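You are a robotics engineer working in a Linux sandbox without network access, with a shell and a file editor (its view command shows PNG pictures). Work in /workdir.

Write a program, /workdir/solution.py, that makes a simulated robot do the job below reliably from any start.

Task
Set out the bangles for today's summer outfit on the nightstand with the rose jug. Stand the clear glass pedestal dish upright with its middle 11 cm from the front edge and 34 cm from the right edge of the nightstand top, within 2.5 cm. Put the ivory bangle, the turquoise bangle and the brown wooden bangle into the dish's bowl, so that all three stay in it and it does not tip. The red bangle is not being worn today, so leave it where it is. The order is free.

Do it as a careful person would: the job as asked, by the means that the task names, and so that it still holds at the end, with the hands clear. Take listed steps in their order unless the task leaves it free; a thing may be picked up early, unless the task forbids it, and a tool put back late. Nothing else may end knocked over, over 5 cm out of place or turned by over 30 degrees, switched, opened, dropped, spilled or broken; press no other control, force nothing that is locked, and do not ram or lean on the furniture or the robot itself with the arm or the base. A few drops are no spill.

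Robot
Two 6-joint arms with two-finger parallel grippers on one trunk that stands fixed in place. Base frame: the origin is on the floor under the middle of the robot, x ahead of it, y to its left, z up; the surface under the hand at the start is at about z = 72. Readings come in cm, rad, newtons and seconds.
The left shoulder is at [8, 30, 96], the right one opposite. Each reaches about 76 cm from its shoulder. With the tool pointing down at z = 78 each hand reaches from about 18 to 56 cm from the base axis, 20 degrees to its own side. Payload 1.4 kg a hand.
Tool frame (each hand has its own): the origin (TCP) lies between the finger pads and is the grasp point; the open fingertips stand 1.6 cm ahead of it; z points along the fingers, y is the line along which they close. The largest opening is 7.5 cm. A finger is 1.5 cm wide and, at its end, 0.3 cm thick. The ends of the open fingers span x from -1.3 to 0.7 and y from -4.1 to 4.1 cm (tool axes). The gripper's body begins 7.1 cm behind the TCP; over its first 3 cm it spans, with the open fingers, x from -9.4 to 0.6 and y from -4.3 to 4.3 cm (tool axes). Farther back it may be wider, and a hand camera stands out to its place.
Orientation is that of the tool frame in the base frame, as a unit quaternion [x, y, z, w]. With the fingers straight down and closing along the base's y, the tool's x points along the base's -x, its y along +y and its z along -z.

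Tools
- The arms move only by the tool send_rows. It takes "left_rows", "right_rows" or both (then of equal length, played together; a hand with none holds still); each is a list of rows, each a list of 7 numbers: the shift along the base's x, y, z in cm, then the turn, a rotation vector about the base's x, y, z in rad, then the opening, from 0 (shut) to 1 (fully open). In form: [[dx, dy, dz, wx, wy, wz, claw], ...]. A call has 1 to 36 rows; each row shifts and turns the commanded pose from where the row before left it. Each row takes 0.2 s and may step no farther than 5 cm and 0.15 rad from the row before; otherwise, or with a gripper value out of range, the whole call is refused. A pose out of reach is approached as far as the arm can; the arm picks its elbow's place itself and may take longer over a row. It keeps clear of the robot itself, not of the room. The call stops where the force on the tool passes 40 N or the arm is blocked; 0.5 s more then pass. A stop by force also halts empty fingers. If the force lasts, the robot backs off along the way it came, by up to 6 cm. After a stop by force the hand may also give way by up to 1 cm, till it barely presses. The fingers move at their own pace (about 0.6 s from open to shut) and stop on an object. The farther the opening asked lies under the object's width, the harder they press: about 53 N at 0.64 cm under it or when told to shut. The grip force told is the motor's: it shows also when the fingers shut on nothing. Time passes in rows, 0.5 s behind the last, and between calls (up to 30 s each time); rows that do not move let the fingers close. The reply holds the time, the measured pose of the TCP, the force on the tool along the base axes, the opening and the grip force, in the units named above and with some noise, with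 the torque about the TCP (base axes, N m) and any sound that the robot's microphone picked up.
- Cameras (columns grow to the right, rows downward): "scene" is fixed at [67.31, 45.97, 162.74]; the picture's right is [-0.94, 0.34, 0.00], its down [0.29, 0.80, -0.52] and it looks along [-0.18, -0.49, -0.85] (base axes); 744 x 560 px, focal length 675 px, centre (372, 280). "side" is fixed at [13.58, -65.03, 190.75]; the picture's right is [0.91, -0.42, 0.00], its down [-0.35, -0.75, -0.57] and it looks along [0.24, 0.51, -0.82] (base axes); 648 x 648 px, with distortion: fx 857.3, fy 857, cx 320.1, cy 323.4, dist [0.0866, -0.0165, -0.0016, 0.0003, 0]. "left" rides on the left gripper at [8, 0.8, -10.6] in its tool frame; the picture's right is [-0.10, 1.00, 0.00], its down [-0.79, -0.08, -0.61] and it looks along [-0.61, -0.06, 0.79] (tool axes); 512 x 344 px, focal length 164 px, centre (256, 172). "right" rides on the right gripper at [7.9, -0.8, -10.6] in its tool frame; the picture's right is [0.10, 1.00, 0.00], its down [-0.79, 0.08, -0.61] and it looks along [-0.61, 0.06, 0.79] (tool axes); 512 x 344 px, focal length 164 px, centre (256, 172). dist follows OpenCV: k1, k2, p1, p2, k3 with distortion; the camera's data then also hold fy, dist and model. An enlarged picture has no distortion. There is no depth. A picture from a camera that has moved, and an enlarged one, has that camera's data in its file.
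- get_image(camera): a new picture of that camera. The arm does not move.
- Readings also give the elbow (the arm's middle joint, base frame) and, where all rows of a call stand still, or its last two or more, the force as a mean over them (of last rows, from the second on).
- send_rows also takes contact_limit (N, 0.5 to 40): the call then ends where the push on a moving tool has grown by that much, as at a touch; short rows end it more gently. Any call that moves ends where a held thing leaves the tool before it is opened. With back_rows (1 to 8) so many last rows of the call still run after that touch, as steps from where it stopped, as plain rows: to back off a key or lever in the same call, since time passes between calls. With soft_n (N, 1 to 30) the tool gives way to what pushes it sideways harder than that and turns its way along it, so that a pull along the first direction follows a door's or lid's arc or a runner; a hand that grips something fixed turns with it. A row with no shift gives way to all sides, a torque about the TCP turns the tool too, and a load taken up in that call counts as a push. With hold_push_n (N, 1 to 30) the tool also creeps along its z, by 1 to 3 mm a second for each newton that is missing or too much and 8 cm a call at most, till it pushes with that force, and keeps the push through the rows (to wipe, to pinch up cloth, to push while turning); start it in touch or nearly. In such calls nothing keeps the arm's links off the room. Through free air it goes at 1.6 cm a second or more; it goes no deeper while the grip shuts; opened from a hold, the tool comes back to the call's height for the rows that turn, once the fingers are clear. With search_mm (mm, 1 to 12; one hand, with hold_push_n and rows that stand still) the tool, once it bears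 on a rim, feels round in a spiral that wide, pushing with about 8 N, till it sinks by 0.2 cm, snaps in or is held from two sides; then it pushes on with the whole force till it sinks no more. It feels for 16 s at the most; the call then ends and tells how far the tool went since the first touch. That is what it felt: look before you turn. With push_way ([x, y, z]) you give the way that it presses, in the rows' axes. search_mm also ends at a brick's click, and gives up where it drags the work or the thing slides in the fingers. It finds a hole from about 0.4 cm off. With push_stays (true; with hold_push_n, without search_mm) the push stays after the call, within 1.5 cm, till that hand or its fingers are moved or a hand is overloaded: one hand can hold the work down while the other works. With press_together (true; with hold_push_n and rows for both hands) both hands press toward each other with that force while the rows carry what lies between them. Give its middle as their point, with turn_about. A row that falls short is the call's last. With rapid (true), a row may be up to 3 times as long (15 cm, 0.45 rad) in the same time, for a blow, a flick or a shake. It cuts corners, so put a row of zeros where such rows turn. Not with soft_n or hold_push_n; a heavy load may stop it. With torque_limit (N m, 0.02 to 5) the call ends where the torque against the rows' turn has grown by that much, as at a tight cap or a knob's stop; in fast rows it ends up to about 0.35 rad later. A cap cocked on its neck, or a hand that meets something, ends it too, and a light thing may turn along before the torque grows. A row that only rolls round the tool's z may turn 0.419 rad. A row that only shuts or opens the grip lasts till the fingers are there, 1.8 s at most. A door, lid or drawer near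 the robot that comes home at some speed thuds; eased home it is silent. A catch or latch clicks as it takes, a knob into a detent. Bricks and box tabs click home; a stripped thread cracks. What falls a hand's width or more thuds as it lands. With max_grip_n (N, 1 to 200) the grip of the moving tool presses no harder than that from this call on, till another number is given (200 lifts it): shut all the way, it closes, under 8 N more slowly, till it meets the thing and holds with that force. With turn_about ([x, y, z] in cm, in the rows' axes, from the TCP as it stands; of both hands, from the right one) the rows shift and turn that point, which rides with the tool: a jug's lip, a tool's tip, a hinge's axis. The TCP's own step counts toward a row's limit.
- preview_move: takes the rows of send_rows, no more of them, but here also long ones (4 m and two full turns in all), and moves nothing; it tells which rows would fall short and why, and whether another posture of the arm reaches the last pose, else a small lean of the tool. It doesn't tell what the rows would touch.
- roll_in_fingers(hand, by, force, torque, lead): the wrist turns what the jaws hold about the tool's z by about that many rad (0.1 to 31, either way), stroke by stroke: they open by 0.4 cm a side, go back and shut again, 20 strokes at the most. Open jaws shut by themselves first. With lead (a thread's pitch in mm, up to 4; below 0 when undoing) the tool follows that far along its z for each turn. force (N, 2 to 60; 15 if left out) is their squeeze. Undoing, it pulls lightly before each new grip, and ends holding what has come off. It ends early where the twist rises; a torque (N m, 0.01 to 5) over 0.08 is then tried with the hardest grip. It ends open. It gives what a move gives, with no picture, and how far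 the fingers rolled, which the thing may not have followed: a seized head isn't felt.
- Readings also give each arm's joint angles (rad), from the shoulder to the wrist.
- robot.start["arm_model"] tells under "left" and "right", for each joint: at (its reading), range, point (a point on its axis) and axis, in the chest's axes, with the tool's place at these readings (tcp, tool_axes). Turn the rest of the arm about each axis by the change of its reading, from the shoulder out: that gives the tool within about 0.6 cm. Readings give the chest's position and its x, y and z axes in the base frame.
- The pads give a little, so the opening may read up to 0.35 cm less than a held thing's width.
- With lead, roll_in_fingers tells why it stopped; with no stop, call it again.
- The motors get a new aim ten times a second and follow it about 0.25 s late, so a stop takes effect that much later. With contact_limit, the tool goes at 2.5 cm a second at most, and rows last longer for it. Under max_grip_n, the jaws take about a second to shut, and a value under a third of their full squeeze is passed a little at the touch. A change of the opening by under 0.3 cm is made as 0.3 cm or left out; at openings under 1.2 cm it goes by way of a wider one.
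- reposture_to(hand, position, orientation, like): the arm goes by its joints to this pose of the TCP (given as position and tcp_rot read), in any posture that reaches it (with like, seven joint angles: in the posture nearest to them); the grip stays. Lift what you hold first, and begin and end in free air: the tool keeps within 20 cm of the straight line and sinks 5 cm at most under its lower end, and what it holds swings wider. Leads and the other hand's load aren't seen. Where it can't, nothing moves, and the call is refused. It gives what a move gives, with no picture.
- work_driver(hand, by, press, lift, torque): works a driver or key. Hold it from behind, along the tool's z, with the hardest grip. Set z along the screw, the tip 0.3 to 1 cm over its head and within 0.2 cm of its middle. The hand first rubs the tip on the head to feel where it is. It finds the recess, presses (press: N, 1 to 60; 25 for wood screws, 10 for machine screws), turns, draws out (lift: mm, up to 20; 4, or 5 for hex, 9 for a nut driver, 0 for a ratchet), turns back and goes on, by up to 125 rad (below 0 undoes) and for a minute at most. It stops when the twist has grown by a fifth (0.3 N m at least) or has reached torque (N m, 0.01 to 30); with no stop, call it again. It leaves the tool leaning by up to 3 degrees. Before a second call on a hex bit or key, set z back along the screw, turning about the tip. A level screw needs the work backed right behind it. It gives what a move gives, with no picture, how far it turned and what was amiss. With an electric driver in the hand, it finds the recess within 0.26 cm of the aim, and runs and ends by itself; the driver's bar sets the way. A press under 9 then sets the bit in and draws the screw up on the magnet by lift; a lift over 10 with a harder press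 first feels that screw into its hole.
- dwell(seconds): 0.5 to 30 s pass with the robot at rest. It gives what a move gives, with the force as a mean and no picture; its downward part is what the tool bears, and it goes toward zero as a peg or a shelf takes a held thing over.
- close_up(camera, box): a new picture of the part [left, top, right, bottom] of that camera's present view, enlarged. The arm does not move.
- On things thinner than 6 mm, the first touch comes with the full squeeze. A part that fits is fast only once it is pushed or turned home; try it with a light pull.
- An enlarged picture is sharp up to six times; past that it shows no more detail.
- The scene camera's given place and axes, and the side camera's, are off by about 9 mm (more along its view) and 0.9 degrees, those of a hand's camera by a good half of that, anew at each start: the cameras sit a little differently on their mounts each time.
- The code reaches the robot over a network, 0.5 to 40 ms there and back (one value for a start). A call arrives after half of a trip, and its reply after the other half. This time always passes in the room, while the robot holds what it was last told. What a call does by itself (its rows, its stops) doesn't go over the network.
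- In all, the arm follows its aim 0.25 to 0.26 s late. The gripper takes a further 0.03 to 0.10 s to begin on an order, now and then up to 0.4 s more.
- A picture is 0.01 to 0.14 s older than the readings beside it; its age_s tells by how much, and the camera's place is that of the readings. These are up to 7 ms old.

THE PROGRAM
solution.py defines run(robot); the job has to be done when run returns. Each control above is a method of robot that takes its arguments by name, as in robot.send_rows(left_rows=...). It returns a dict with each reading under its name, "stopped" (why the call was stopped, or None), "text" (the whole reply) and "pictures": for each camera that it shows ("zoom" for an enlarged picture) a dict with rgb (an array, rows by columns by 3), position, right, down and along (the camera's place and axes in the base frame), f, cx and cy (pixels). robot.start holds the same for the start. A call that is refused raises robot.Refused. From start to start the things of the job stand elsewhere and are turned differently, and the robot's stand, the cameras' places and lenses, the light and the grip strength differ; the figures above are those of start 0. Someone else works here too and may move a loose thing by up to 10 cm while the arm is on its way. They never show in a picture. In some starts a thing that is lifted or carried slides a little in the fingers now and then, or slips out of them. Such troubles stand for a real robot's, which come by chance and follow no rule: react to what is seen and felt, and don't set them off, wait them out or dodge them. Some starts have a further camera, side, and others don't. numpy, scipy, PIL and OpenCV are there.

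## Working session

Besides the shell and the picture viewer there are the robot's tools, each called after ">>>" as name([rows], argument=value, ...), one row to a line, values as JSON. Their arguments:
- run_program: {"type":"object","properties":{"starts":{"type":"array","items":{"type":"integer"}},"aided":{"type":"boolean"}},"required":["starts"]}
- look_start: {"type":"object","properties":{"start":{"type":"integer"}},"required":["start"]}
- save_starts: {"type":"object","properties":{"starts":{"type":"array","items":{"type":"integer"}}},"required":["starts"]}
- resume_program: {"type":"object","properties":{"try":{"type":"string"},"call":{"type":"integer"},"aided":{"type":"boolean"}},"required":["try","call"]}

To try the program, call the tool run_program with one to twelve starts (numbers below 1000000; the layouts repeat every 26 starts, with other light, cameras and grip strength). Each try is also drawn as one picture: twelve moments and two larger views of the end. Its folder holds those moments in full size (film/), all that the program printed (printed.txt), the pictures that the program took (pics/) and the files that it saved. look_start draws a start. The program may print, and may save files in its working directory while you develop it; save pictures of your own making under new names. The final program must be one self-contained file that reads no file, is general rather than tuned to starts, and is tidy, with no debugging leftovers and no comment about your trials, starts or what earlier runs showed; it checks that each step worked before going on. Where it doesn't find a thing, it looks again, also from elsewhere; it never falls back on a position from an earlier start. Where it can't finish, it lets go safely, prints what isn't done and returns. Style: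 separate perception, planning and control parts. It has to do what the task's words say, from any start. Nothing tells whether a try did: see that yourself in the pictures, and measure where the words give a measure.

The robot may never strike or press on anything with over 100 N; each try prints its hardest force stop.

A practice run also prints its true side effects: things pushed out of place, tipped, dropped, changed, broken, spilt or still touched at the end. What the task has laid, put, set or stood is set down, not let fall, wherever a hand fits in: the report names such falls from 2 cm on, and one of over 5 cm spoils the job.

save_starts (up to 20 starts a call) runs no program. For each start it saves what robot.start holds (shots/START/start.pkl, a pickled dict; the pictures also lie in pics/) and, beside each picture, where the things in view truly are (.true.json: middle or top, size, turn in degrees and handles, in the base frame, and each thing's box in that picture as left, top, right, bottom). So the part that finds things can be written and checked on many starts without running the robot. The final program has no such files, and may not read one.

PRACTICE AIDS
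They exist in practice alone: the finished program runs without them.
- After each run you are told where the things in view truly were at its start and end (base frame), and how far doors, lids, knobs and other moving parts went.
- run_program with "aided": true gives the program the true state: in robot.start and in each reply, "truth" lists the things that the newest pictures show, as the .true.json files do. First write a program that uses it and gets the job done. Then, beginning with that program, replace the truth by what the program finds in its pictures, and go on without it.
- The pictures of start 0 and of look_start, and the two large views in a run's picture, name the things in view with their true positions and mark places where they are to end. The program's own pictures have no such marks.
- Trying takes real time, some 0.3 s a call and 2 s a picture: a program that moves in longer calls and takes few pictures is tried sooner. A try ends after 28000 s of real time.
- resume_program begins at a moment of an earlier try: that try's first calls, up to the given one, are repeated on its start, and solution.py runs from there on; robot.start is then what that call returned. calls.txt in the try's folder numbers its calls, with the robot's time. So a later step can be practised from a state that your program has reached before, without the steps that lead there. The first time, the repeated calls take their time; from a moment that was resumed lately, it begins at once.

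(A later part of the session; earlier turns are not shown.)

```bash
cd /workdir; mkdir -p dev view; cat > dev/common.py <<'E'
import pickle, json, numpy as np, cv2, glob, os
def load(n):
    s=pickle.load(open(f'/workdir/shots/{n}/start.pkl','rb'))
    T={}
    for f in glob.glob(f'/workdir/shots/{n}/pics/*.true.json'):
        for t in json.load(open(f))['things']: T[t['name']]=t
    return s,T
def sheet(ims,cols,path,scale=1):
    h=max(i.shape[0] for i in ims); w=max(i.shape[1] for i in ims)
    rows=(len(ims)+cols-1)//cols
    S=np.zeros((rows*h,cols*w,3),np.uint8)
    for k,i in enumerate(ims):
        S[k//cols*h:k//cols*h+i.shape[0],k%cols*w:k%cols*w+i.shape[1]]=i
    if scale!=1: S=cv2.resize(S,None,fx=scale,fy=scale,interpolation=cv2.INTER_AREA if scale<1 else cv2.INTER_CUBIC)
    cv2.imwrite(path,S[:,:,::-1])
E
cd dev; python3 -c "
from common import *
for n in range(40):
    s,T=load(n)
    g=lambda k,f='centre':T[k].get(f) if k in T else None
    print(n,list(s['pictures']),'top',g('right nightstand top','top'),g('right nightstand top','yaw'),'dish',g('glass pedestal dish'),g('glass pedestal dish','yaw'),g('glass pedestal dish','size'))
    print('   iv',g('ivory bangle'),'tq',g('turquoise bangle'),'wd',g('wooden bangle'),'red',g('red bangle'), 'frame',g('white octagonal photo frame'),g('white octagonal photo frame','yaw'),'lamp',g('right bedside lamp'),'jug',g('rose jug'),g('rose jug','yaw'))
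"
python3 -c "
from common import *
for n in range(40):
    s,T=load(n)
    print(n,s['pictures']['scene']['position'],s['pictures']['scene']['along'],s['pictures']['scene']['f'],s['pictures']['scene']['rgb'].shape,'dist' in s['pictures']['scene'],s['pictures']['side']['position'] if 'side' in s['pictures'] else None, s['left_position'],s['pictures']['left']['f'], s['chest position'])
"
```

```text
0 ['scene', 'right', 'left', 'side'] top [45.0, -0.5, 72.0] -90.0 dish [68.0, -6.5, 78.4] -90.0 [10.8, 10.5, 12.9]
   iv [41.7, -14.8, 72.5] tq [40.7, 9.2, 72.5] wd [47.3, 27.8, 72.5] red [42.0, -28.0, 72.6] frame [61.6, 3.4, 81.5] -93.0 lamp [62.8, 20.9, 89.4] jug [65.1, -27.1, 79.0] -70.0
1 ['scene', 'right', 'left', 'side'] top [45.0, -5.5, 72.0] -90.0 dish [68.0, -11.5, 78.4] -90.0 [10.8, 10.5, 12.9]
   iv [43.0, -22.0, 72.5] tq [41.8, 3.1, 72.5] wd [44.2, 27.0, 72.5] red [42.0, -33.0, 72.6] frame [61.6, -1.6, 81.5] -93.0 lamp [62.8, 15.9, 89.4] jug [65.1, -32.1, 79.0] -70.0
2 ['scene', 'right', 'left', 'side'] top [45.0, -0.5, 72.0] -90.0 dish [68.0, -6.5, 78.4] -90.0 [10.8, 10.5, 12.9]
   iv [40.7, -16.9, 72.5] tq [46.7, 8.7, 72.5] wd [42.7, 21.6, 72.5] red [42.0, -28.0, 72.6] frame [61.6, 3.4, 81.5] -93.0 lamp [62.8, 20.9, 89.4] jug [65.1, -27.1, 79.0] -70.0
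3 ['scene', 'right', 'left', 'side'] top [45.0, -0.5, 72.0] -90.0 dish [68.0, -6.5, 78.4] -90.0 [10.8, 10.5, 12.9]
   iv [42.7, -15.8, 72.5] tq [39.3, 9.5, 72.5] wd [42.5, 19.4, 72.5] red [42.0, -28.0, 72.6] frame [61.6, 3.4, 81.5] -93.0 lamp [62.8, 20.9, 89.4] jug [65.1, -27.1, 79.0] -70.0
4 ['scene', 'right', 'left', 'side'] top [40.0, -5.5, 72.0] -90.0 dish [63.0, -11.5, 78.4] -90.0 [10.8, 10.5, 12.9]
   iv [37.3, -20.0, 72.5] tq [35.3, 8.4, 72.5] wd [42.0, 25.1, 72.5] red [37.0, -33.0, 72.6] frame [56.6, -1.6, 81.5] -93.0 lamp [57.8, 15.9, 89.4] jug [60.1, -32.1, 79.0] -70.0
5 ['scene', 'right', 'left', 'side'] top [45.0, -5.5, 72.0] -90.0 dish [68.0, -11.5, 78.4] -90.0 [10.8, 10.5, 12.9]
   iv [41.6, -20.0, 72.5] tq [46.4, 5.3, 72.5] wd [45.2, 18.8, 72.5] red [42.0, -33.0, 72.6] frame [61.6, -1.6, 81.5] -93.0 lamp [62.8, 15.9, 89.4] jug [65.1, -32.1, 79.0] -70.0
6 ['scene', 'right', 'left', 'side'] top [45.0, -5.5, 72.0] -90.0 dish [68.0, -11.5, 78.4] -90.0 [10.8, 10.5, 12.9]
   iv [43.0, -22.0, 72.5] tq [42.5, 6.1, 72.5] wd [43.2, 16.8, 72.5] red [42.0, -33.0, 72.6] frame [61.6, -1.6, 81.5] -93.0 lamp [62.8, 15.9, 89.4] jug [65.1, -32.1, 79.0] -70.0
7 ['scene', 'right', 'left', 'side'] top [45.0, -5.5, 72.0] -90.0 dish [68.0, -11.5, 78.4] -90.0 [10.8, 10.5, 12.9]
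   iv [40.5, -20.7, 72.5] tq [40.8, 4.1, 72.5] wd [43.1, 20.0, 72.5] red [42.0, -33.0, 72.6] frame [61.6, -1.6, 81.5] -93.0 lamp [62.8, 15.9, 89.4] jug [65.1, -32.1, 79.0] -70.0
8 ['scene', 'right', 'left', 'side'] top [40.0, -0.5, 72.0] -90.0 dish [63.0, -6.5, 78.4] -90.0 [10.8, 10.5, 12.9]
   iv [38.0, -17.0, 72.5] tq [42.6, 8.1, 72.5] wd [33.9, 28.0, 72.5] red [37.0, -28.0, 72.6] frame [56.6, 3.4, 81.5] -93.0 lamp [57.8, 20.9, 89.4] jug [60.1, -27.1, 79.0] -70.0
9 ['scene', 'right', 'left', 'side'] top [45.0, -0.5, 72.0] -90.0 dish [68.0, -6.5, 78.4] -90.0 [10.8, 10.5, 12.9]
   iv [43.0, -17.0, 72.5] tq [47.9, 7.5, 72.5] wd [42.6, 30.9, 72.5] red [42.0, -28.0, 72.6] frame [61.6, 3.4, 81.5] -93.0 lamp [62.8, 20.9, 89.4] jug [65.1, -27.1, 79.0] -70.0
10 ['scene', 'right', 'left', 'side'] top [45.0, 4.5, 72.0] -90.0 dish [68.0, -1.5, 78.4] -90.0 [10.8, 10.5, 12.9]
   iv [40.7, -11.4, 72.5] tq [39.8, 13.1, 72.5] wd [45.2, 31.3, 72.5] red [42.0, -23.0, 72.6] frame [61.6, 8.4, 81.5] -93.0 lamp [62.8, 25.9, 89.4] jug [65.1, -22.1, 79.0] -70.0
11 ['scene', 'right', 'left', 'side'] top [45.0, -0.5, 72.0] -90.0 dish [68.0, -6.5, 78.4] -90.0 [10.8, 10.5, 12.9]
   iv [39.2, -17.6, 72.5] tq [41.9, 8.0, 72.5] wd [40.0, 20.1, 72.5] red [42.0, -28.0, 72.6] frame [61.6, 3.4, 81.5] -93.0 lamp [62.8, 20.9, 89.4] jug [65.1, -27.1, 79.0] -70.0
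12 ['scene', 'right', 'left', 'side'] top [45.0, 4.5, 72.0] -90.0 dish [68.0, -1.5, 78.4] -90.0 [10.8, 10.5, 12.9]
   iv [39.0, -10.4, 72.5] tq [46.0, 14.0, 72.5] wd [46.2, 26.7, 72.5] red [42.0, -23.0, 72.6] frame [61.6, 8.4, 81.5] -93.0 lamp [62.8, 25.9, 89.4] jug [65.1, -22.1, 79.0] -70.0
13 ['scene', 'right', 'left', 'side'] top [45.0, 4.5, 72.0] -90.0 dish [68.0, -1.5, 78.4] -90.0 [10.8, 10.5, 12.9]
   iv [40.8, -9.8, 72.5] tq [41.8, 14.1, 72.5] wd [39.9, 25.8, 72.5] red [42.0, -23.0, 72.6] frame [61.6, 8.4, 81.5] -93.0 lamp [62.8, 25.9, 89.4] jug [65.1, -22.1, 79.0] -70.0
14 ['scene', 'right', 'left', 'side'] top [40.0, -0.5, 72.0] -90.0 dish [63.0, -6.5, 78.4] -90.0 [10.8, 10.5, 12.9]
   iv [35.9, -16.4, 72.5] tq [35.2, 12.0, 72.5] wd [38.7, 26.0, 72.5] red [37.0, -28.0, 72.6] frame [56.6, 3.4, 81.5] -93.0 lamp [57.8, 20.9, 89.4] jug [60.1, -27.1, 79.0] -70.0
15 ['scene', 'right', 'left', 'side'] top [40.0, -5.5, 72.0] -90.0 dish [63.0, -11.5, 78.4] -90.0 [10.8, 10.5, 12.9]
   iv [34.1, -23.1, 72.5] tq [35.5, 9.4, 72.5] wd [38.2, 23.2, 72.5] red [37.0, -33.0, 72.6] frame [56.6, -1.6, 81.5] -93.0 lamp [57.8, 15.9, 89.4] jug [60.1, -32.1, 79.0] -70.0
16 ['scene', 'right', 'left', 'side'] top [40.0, 4.5, 72.0] -90.0 dish [63.0, -1.5, 78.4] -90.0 [10.8, 10.5, 12.9]
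   iv [35.8, -12.3, 72.5] tq [36.5, 12.2, 72.5] wd [37.3, 24.0, 72.5] red [37.0, -23.0, 72.6] frame [56.6, 8.4, 81.5] -93.0 lamp [57.8, 25.9, 89.4] jug [60.1, -22.1, 79.0] -70.0
17 ['scene', 'right', 'left', 'side'] top [50.0, 4.5, 72.0] -90.0 dish [73.0, -1.5, 78.4] -90.0 [10.8, 10.5, 12.9]
   iv [44.0, -12.8, 72.5] tq [52.1, 14.6, 72.5] wd [45.6, 26.4, 72.5] red [47.0, -23.0, 72.6] frame [66.6, 8.4, 81.5] -93.0 lamp [67.8, 25.9, 89.4] jug [70.1, -22.1, 79.0] -70.0
18 ['scene', 'right', 'left', 'side'] top [45.0, 4.5, 72.0] -90.0 dish [68.0, -1.5, 78.4] -90.0 [10.8, 10.5, 12.9]
   iv [43.6, -12.4, 72.5] tq [40.4, 12.5, 72.5] wd [45.5, 38.1, 72.5] red [42.0, -23.0, 72.6] frame [61.6, 8.4, 81.5] -93.0 lamp [62.8, 25.9, 89.4] jug [65.1, -22.1, 79.0] -70.0
19 ['scene', 'right', 'left', 'side'] top [45.0, -0.5, 72.0] -90.0 dish [68.0, -6.5, 78.4] -90.0 [10.8, 10.5, 12.9]
   iv [41.1, -15.3, 72.5] tq [42.1, 7.4, 72.5] wd [44.7, 17.3, 72.5] red [42.0, -28.0, 72.6] frame [61.6, 3.4, 81.5] -93.0 lamp [62.8, 20.9, 89.4] jug [65.1, -27.1, 79.0] -70.0
20 ['scene', 'right', 'left', 'side'] top [50.0, -5.5, 72.0] -90.0 dish [73.0, -11.5, 78.4] -90.0 [10.8, 10.5, 12.9]
   iv [44.1, -21.5, 72.5] tq [45.8, 7.7, 72.5] wd [47.4, 24.2, 72.5] red [47.0, -33.0, 72.6] frame [66.6, -1.6, 81.5] -93.0 lamp [67.8, 15.9, 89.4] jug [70.1, -32.1, 79.0] -70.0
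21 ['scene', 'right', 'left', 'side'] top [45.0, -5.5, 72.0] -90.0 dish [68.0, -11.5, 78.4] -90.0 [10.8, 10.5, 12.9]
   iv [42.1, -20.1, 72.5] tq [40.8, 4.0, 72.5] wd [43.9, 17.9, 72.5] red [42.0, -33.0, 72.6] frame [61.6, -1.6, 81.5] -93.0 lamp [62.8, 15.9, 89.4] jug [65.1, -32.1, 79.0] -70.0
22 ['scene', 'right', 'left', 'side'] top [45.0, -0.5, 72.0] -90.0 dish [68.0, -6.5, 78.4] -90.0 [10.8, 10.5, 12.9]
   iv [41.9, -18.1, 72.5] tq [41.4, 9.1, 72.5] wd [42.0, 22.4, 72.5] red [42.0, -28.0, 72.6] frame [61.6, 3.4, 81.5] -93.0 lamp [62.8, 20.9, 89.4] jug [65.1, -27.1, 79.0] -70.0
23 ['scene', 'right', 'left', 'side'] top [45.0, -0.5, 72.0] -90.0 dish [68.0, -6.5, 78.4] -90.0 [10.8, 10.5, 12.9]
   iv [40.4, -15.0, 72.5] tq [42.6, 8.9, 72.5] wd [45.8, 25.1, 72.5] red [42.0, -28.0, 72.6] frame [61.6, 3.4, 81.5] -93.0 lamp [62.8, 20.9, 89.4] jug [65.1, -27.1, 79.0] -70.0
24 ['scene', 'right', 'left', 'side'] top [45.0, -0.5, 72.0] -90.0 dish [68.0, -6.5, 78.4] -90.0 [10.8, 10.5, 12.9]
   iv [39.6, -16.1, 72.5] tq [45.2, 12.6, 72.5] wd [42.3, 29.0, 72.5] red [42.0, -28.0, 72.6] frame [61.6, 3.4, 81.5] -93.0 lamp [62.8, 20.9, 89.4] jug [65.1, -27.1, 79.0] -70.0
25 ['scene', 'right', 'left', 'side'] top [45.0, -0.5, 72.0] -90.0 dish [68.0, -6.5, 78.4] -90.0 [10.8, 10.5, 12.9]
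   iv [38.5, -15.9, 72.5] tq [40.3, 8.9, 72.5] wd [41.1, 23.4, 72.5] red [42.0, -28.0, 72.6] frame [61.6, 3.4, 81.5] -93.0 lamp [62.8, 20.9, 89.4] jug [65.1, -27.1, 79.0] -70.0
26 ['scene', 'right', 'left', 'side'] top [45.0, -0.5, 72.0] -90.0 dish [68.0, -6.5, 78.4] -90.0 [10.8, 10.5, 12.9]
   iv [41.7, -14.8, 72.5] tq [40.7, 9.2, 72.5] wd [47.3, 27.8, 72.5] red [42.0, -28.0, 72.6] frame [61.6, 3.4, 81.5] -93.0 lamp [62.8, 20.9, 89.4] jug [65.1, -27.1, 79.0] -70.0
27 ['scene', 'right', 'left', 'side'] top [45.0, -5.5, 72.0] -90.0 dish [68.0, -11.5, 78.4] -90.0 [10.8, 10.5, 12.9]
   iv [43.0, -22.0, 72.5] tq [41.8, 3.1, 72.5] wd [44.2, 27.0, 72.5] red [42.0, -33.0, 72.6] frame [61.6, -1.6, 81.5] -93.0 lamp [62.8, 15.9, 89.4] jug [65.1, -32.1, 79.0] -70.0
28 ['scene', 'right', 'left', 'side'] top [45.0, -0.5, 72.0] -90.0 dish [68.0, -6.5, 78.4] -90.0 [10.8, 10.5, 12.9]
   iv [40.7, -16.9, 72.5] tq [46.7, 8.7, 72.5] wd [42.7, 21.6, 72.5] red [42.0, -28.0, 72.6] frame [61.6, 3.4, 81.5] -93.0 lamp [62.8, 20.9, 89.4] jug [65.1, -27.1, 79.0] -70.0
29 ['scene', 'right', 'left', 'side'] top [45.0, -0.5, 72.0] -90.0 dish [68.0, -6.5, 78.4] -90.0 [10.8, 10.5, 12.9]
   iv [42.7, -15.8, 72.5] tq [39.3, 9.5, 72.5] wd [42.5, 19.4, 72.5] red [42.0, -28.0, 72.6] frame [61.6, 3.4, 81.5] -93.0 lamp [62.8, 20.9, 89.4] jug [65.1, -27.1, 79.0] -70.0
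30 ['scene', 'right', 'left', 'side'] top [40.0, -5.5, 72.0] -90.0 dish [63.0, -11.5, 78.4] -90.0 [10.8, 10.5, 12.9]
   iv [37.3, -20.0, 72.5] tq [35.3, 8.4, 72.5] wd [42.0, 25.1, 72.5] red [37.0, -33.0, 72.6] frame [56.6, -1.6, 81.5] -93.0 lamp [57.8, 15.9, 89.4] jug [60.1, -32.1, 79.0] -70.0
31 ['scene', 'right', 'left', 'side'] top [45.0, -5.5, 72.0] -90.0 dish [68.0, -11.5, 78.4] -90.0 [10.8, 10.5, 12.9]
   iv [41.6, -20.0, 72.5] tq [46.4, 5.3, 72.5] wd [45.2, 18.8, 72.5] red [42.0, -33.0, 72.6] frame [61.6, -1.6, 81.5] -93.0 lamp [62.8, 15.9, 89.4] jug [65.1, -32.1, 79.0] -70.0
32 ['scene', 'right', 'left', 'side'] top [45.0, -5.5, 72.0] -90.0 dish [68.0, -11.5, 78.4] -90.0 [10.8, 10.5, 12.9]
   iv [43.0, -22.0, 72.5] tq [42.5, 6.1, 72.5] wd [43.2, 16.8, 72.5] red [42.0, -33.0, 72.6] frame [61.6, -1.6, 81.5] -93.0 lamp [62.8, 15.9, 89.4] jug [65.1, -32.1, 79.0] -70.0
33 ['scene', 'right', 'left', 'side'] top [45.0, -5.5, 72.0] -90.0 dish [68.0, -11.5, 78.4] -90.0 [10.8, 10.5, 12.9]
   iv [40.5, -20.7, 72.5] tq [40.8, 4.1, 72.5] wd [43.1, 20.0, 72.5] red [42.0, -33.0, 72.6] frame [61.6, -1.6, 81.5] -93.0 lamp [62.8, 15.9, 89.4] jug [65.1, -32.1, 79.0] -70.0
34 ['scene', 'right', 'left', 'side'] top [40.0, -0.5, 72.0] -90.0 dish [63.0, -6.5, 78.4] -90.0 [10.8, 10.5, 12.9]
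   iv [38.0, -17.0, 72.5] tq [42.6, 8.1, 72.5] wd [33.9, 28.0, 72.5] red [37.0, -28.0, 72.6] frame [56.6, 3.4, 81.5] -93.0 lamp [57.8, 20.9, 89.4] jug [60.1, -27.1, 79.0] -70.0
35 ['scene', 'right', 'left', 'side'] top [45.0, -0.5, 72.0] -90.0 dish [68.0, -6.5, 78.4] -90.0 [10.8, 10.5, 12.9]
   iv [43.0, -17.0, 72.5] tq [47.9, 7.5, 72.5] wd [42.6, 30.9, 72.5] red [42.0, -28.0, 72.6] frame [61.6, 3.4, 81.5] -93.0 lamp [62.8, 20.9, 89.4] jug [65.1, -27.1, 79.0] -70.0
36 ['scene', 'right', 'left', 'side'] top [45.0, 4.5, 72.0] -90.0 dish [68.0, -1.5, 78.4] -90.0 [10.8, 10.5, 12.9]
   iv [40.7, -11.4, 72.5] tq [39.8, 13.1, 72.5] wd [45.2, 31.3, 72.5] red [42.0, -23.0, 72.6] frame [61.6, 8.4, 81.5] -93.0 lamp [62.8, 25.9, 89.4] jug [65.1, -22.1, 79.0] -70.0
37 ['scene', 'right', 'left', 'side'] top [45.0, -0.5, 72.0] -90.0 dish [68.0, -6.5, 78.4] -90.0 [10.8, 10.5, 12.9]
   iv [39.2, -17.6, 72.5] tq [41.9, 8.0, 72.5] wd [40.0, 20.1, 72.5] red [42.0, -28.0, 72.6] frame [61.6, 3.4, 81.5] -93.0 lamp [62.8, 20.9, 89.4] jug [65.1, -27.1, 79.0] -70.0
38 ['scene', 'right', 'left', 'side'] top [45.0, 4.5, 72.0] -90.0 dish [68.0, -1.5, 78.4] -90.0 [10.8, 10.5, 12.9]
   iv [39.0, -10.4, 72.5] tq [46.0, 14.0, 72.5] wd [46.2, 26.7, 72.5] red [42.0, -23.0, 72.6] frame [61.6, 8.4, 81.5] -93.0 lamp [62.8, 25.9, 89.4] jug [65.1, -22.1, 79.0] -70.0
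39 ['scene', 'right', 'left', 'side'] top [45.0, 4.5, 72.0] -90.0 dish [68.0, -1.5, 78.4] -90.0 [10.8, 10.5, 12.9]
   iv [40.8, -9.8, 72.5] tq [41.8, 14.1, 72.5] wd [39.9, 25.8, 72.5] red [42.0, -23.0, 72.6] frame [61.6, 8.4, 81.5] -93.0 lamp [62.8, 25.9, 89.4] jug [65.1, -22.1, 79.0] -70.0
0 [ 67.31  45.97 162.74] [-0.1751 -0.4918 -0.8529] 675.4 (560, 744, 3) False [ 13.58 -65.03 190.75] [39.81, 30.41, 88.59] 164.3 [0.01, 0.02, 96.0]
1 [ 66.26  66.51 192.45] [-0.1903 -0.5045 -0.8422] 769.3 (560, 744, 3) False [ 53.2  -75.11 192.45] [39.32, 30.12, 88.88] 164.3 [-0.02, 0.02, 95.99]
2 [ 69.1   52.82 155.97] [-0.2075 -0.5789 -0.7886] 683.0 (560, 744, 3) False [ 10.93 -73.35 183.78] [39.27, 29.97, 89.08] 164.3 [-0.0, -0.0, 96.01]
3 [ 72.09 -77.71 182.37] [-0.1966  0.5835 -0.788 ] 769.3 (560, 744, 3) False [ 18.66  76.69 182.39] [39.82, 30.02, 88.53] 164.3 [0.0, 0.01, 95.99]
4 [  30.15 -121.57  204.13] [ 0.0759  0.691  -0.7188] 769.3 (560, 744, 3) False [ 67.56  48.76 157.16] [39.8, 30.28, 88.53] 164.3 [-0.0, -0.0, 96.01]
5 [ 67.13 -75.54 136.87] [-0.2574  0.7445 -0.616 ] 611.5 (560, 744, 3) False [ -3.85 -97.26 154.19] [39.81, 29.98, 88.67] 164.3 [0.01, 0.01, 96.0]
6 [   7.41 -100.15  157.05] [ 0.2944  0.7663 -0.5711] 769.3 (560, 744, 3) False [ -19.   -166.43  212.51] [39.9, 30.19, 88.48] 164.3 [0.01, -0.01, 95.99]
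7 [ 70.57 -68.53 145.3 ] [-0.2929  0.6501 -0.7012] 619.4 (560, 744, 3) False [  -6.17 -123.93  189.53] [39.74, 30.3, 88.52] 164.3 [-0.02, -0.0, 95.99]
8 [  24.11 -102.52  155.91] [ 0.122   0.8091 -0.5749] 769.3 (560, 744, 3) False [  13.21 -179.25  201.95] [30.65, 29.99, 88.49] 164.3 [0.0, 0.01, 95.99]
9 [ 63.12 -60.13 152.45] [-0.1664  0.6262 -0.7617] 595.5 (560, 744, 3) False [ -38.56 -150.68  214.77] [39.82, 30.0, 88.57] 164.3 [0.01, 0.01, 95.99]
10 [ 72.3  -51.07 154.23] [-0.2666  0.5743 -0.774 ] 625.3 (560, 744, 3) False [ 71.43  85.64 178.65] [30.58, 30.02, 88.48] 164.3 [0.01, 0.01, 95.99]
11 [  10.37 -126.79  187.07] [ 0.1984  0.7592 -0.6199] 769.3 (560, 744, 3) False [ 25.2  -71.24 137.99] [39.84, 29.72, 88.51] 164.3 [0.01, -0.01, 95.99]
12 [ 62.27 -47.93 159.7 ] [-0.2096  0.5105 -0.8339] 635.1 (560, 744, 3) False [ 67.16  53.49 159.71] [30.58, 29.94, 88.43] 164.3 [0.01, 0.0, 96.01]
13 [ 72.13 -51.66 153.15] [-0.3123  0.5582 -0.7687] 635.0 (560, 744, 3) False [ 72.62  90.68 172.7 ] [30.66, 30.01, 88.44] 164.3 [0.0, 0.01, 96.0]
14 [ 28.85 -55.89 158.08] [ 0.1296  0.5793 -0.8047] 633.7 (560, 744, 3) False [-19.9   87.55 214.12] [30.46, 29.99, 88.46] 164.3 [0.01, -0.01, 96.0]
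15 [ 51.99 -54.92 163.02] [-0.0953  0.5174 -0.8504] 586.5 (560, 744, 3) False [  24.14 -109.66  152.23] [39.79, 30.26, 88.58] 164.3 [0.01, -0.0, 95.99]
16 [ 27.74 -72.66 186.74] [ 0.0913  0.5759 -0.8124] 769.3 (560, 744, 3) False [ 21.23  78.99 186.75] [30.53, 30.04, 88.44] 164.3 [0.01, -0.0, 95.98]
17 [ 58.04 -45.94 163.45] [-0.114   0.4954 -0.8611] 626.0 (560, 744, 3) False [ 67.99  96.41 223.95] [39.68, 30.31, 88.49] 164.3 [0.01, -0.0, 96.02]
18 [ 61.84 -22.81 174.72] [-0.2228  0.2513 -0.9419] 676.6 (560, 744, 3) False [ 34.65 -81.17 178.51] [30.7, 29.76, 88.55] 164.3 [-0.01, -0.0, 96.0]
19 [  24.11 -101.85  155.11] [ 0.1657  0.808  -0.5654] 769.3 (560, 744, 3) False [   8.69 -178.04  200.47] [39.64, 30.08, 89.39] 164.3 [-0.0, -0.01, 95.99]
20 [ 73.45 -73.28 139.62] [-0.2843  0.708  -0.6465] 617.0 (560, 744, 3) False [ 71.09  43.03 163.01] [39.77, 29.94, 88.55] 164.3 [0.0, -0.01, 96.0]
21 [   0.25 -132.93  179.79] [ 0.2682  0.7754 -0.5717] 769.3 (560, 744, 3) False [ 21.25 -72.87 140.08] [39.73, 30.0, 88.56] 164.3 [0.01, -0.02, 96.0]
22 [ 71.65 -45.06 161.77] [-0.2629  0.4738 -0.8405] 604.4 (560, 744, 3) False [-13.39 -78.81 221.12] [39.68, 29.91, 88.52] 164.3 [-0.01, -0.02, 95.99]
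23 [ 72.12 -52.02 156.19] [-0.264   0.5435 -0.7968] 608.7 (560, 744, 3) False [ 61.12  55.57 156.2 ] [39.72, 29.99, 88.46] 164.3 [-0.01, -0.02, 96.02]
24 [ 71.65 -69.73 135.31] [-0.3279  0.7304 -0.5992] 615.6 (560, 744, 3) False [  1.56 -96.95 151.97] [39.7, 29.89, 88.55] 164.3 [-0.02, -0.0, 95.99]
25 [ 70.82  69.35 188.47] [-0.2321 -0.5262 -0.8181] 769.3 (560, 744, 3) False [ 15.9  -70.33 188.48] [39.53, 30.18, 89.36] 164.3 [-0.01, -0.02, 96.0]
26 [ 65.01  48.81 161.46] [-0.2283 -0.4936 -0.8392] 694.1 (560, 744, 3) False [ 65.38 -48.8  161.45] [39.81, 30.09, 88.54] 164.3 [-0.02, -0.01, 96.01]
27 [ 72.38  41.06 164.44] [-0.235  -0.4743 -0.8484] 698.1 (560, 744, 3) False [ 60.11  92.01 224.75] [39.33, 30.05, 88.9] 164.3 [-0.01, 0.0, 96.0]
28 [  10.58 -137.31  170.02] [ 0.2614  0.8189 -0.5109] 769.3 (560, 744, 3) False [ 26.44 -73.09 134.68] [39.3, 29.77, 89.13] 164.3 [-0.0, -0.03, 96.01]
29 [ 69.04 -87.25 173.9 ] [-0.2037  0.6511 -0.7312] 769.3 (560, 744, 3) False [-51.09 123.89 233.43] [39.79, 30.31, 88.56] 164.3 [0.01, -0.01, 96.02]
30 [   3.89 -133.73  182.61] [ 0.2239  0.7737 -0.5927] 769.3 (560, 744, 3) False [ 20.96 -73.27 141.67] [39.79, 30.29, 88.52] 164.3 [0.01, -0.02, 96.01]
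31 [  62.77 -115.31  209.6 ] [-0.1186  0.6393 -0.7597] 769.3 (560, 744, 3) False [ 71.   105.17 209.61] [39.78, 30.02, 88.55] 164.3 [0.0, 0.01, 95.99]
32 [ 58.7   43.95 164.24] [-0.1114 -0.537  -0.8362] 769.3 (560, 744, 3) False [ 70.68 -47.64 164.21] [39.9, 29.9, 88.52] 164.3 [0.02, -0.02, 96.0]
33 [ 72.17 -70.72 141.45] [-0.3118  0.6762 -0.6675] 630.9 (560, 744, 3) False [  5.83 -97.93 160.58] [39.71, 30.25, 88.59] 164.3 [-0.0, 0.0, 95.98]
34 [  10.99 -131.04  183.03] [ 0.1635  0.7851 -0.5974] 769.3 (560, 744, 3) False [-17.   -81.46 163.7 ] [30.56, 30.06, 88.49] 164.3 [-0.0, 0.01, 95.99]
35 [  -5.9  -128.64  174.91] [ 0.2988  0.7872 -0.5394] 769.3 (560, 744, 3) False [ -75.67 -123.86  214.  ] [39.79, 29.97, 88.45] 164.3 [-0.01, -0.01, 96.01]
36 [ 64.97 -42.41 163.78] [-0.2427  0.4621 -0.853 ] 611.7 (560, 744, 3) False [ 69.37  68.1  193.35] [30.64, 29.77, 88.51] 164.3 [0.02, 0.01, 96.0]
37 [ 72.43 -64.46 142.75] [-0.3272  0.6512 -0.6847] 642.0 (560, 744, 3) False [-24.11 -72.41 162.68] [39.82, 30.28, 88.57] 164.3 [-0.01, 0.01, 96.01]
38 [ 55.31  74.87 190.92] [-0.071  -0.5248 -0.8482] 769.3 (560, 744, 3) False [ 55.42 -46.33 162.92] [30.6, 29.81, 88.5] 164.3 [0.01, -0.02, 96.01]
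39 [ 68.76 -91.43 163.8 ] [-0.2124  0.7275 -0.6524] 769.3 (560, 744, 3) False [ 67.9  173.2  216.79] [30.65, 30.01, 88.46] 164.3 [-0.0, 0.01, 96.0]
```

```bash
cd /workdir/dev; python3 -c "
from common import *
for k in range(3):
    ims=[]
    for n in range(k*6,k*6+6):
        s,T=load(n)
        im=s['pictures']['scene']['rgb'].copy(); cv2.putText(im,str(n),(10,30),0,1,(255,255,0),2); ims.append(im)
    sheet(ims,3,f'../view/scene{k}.png',0.85)
ims=[]
for n in range(12):
    s,T=load(n)
    im=s['pictures']['side']['rgb'].copy(); cv2.putText(im,str(n),(10,30),0,1,(255,255,0),2); ims.append(im)
sheet(ims,4,f'../view/side0.png',0.7)
ims=[]
for n in range(8):
    s,T=load(n)
    for c in ('right','left'):
        im=s['pictures'][c]['rgb'].copy(); cv2.putText(im,str(n),(10,30),0,1,(255,255,0),2); ims.append(im)
sheet(ims,4,f'../view/hand0.png',0.9)
"
```

```text
(no output)
```

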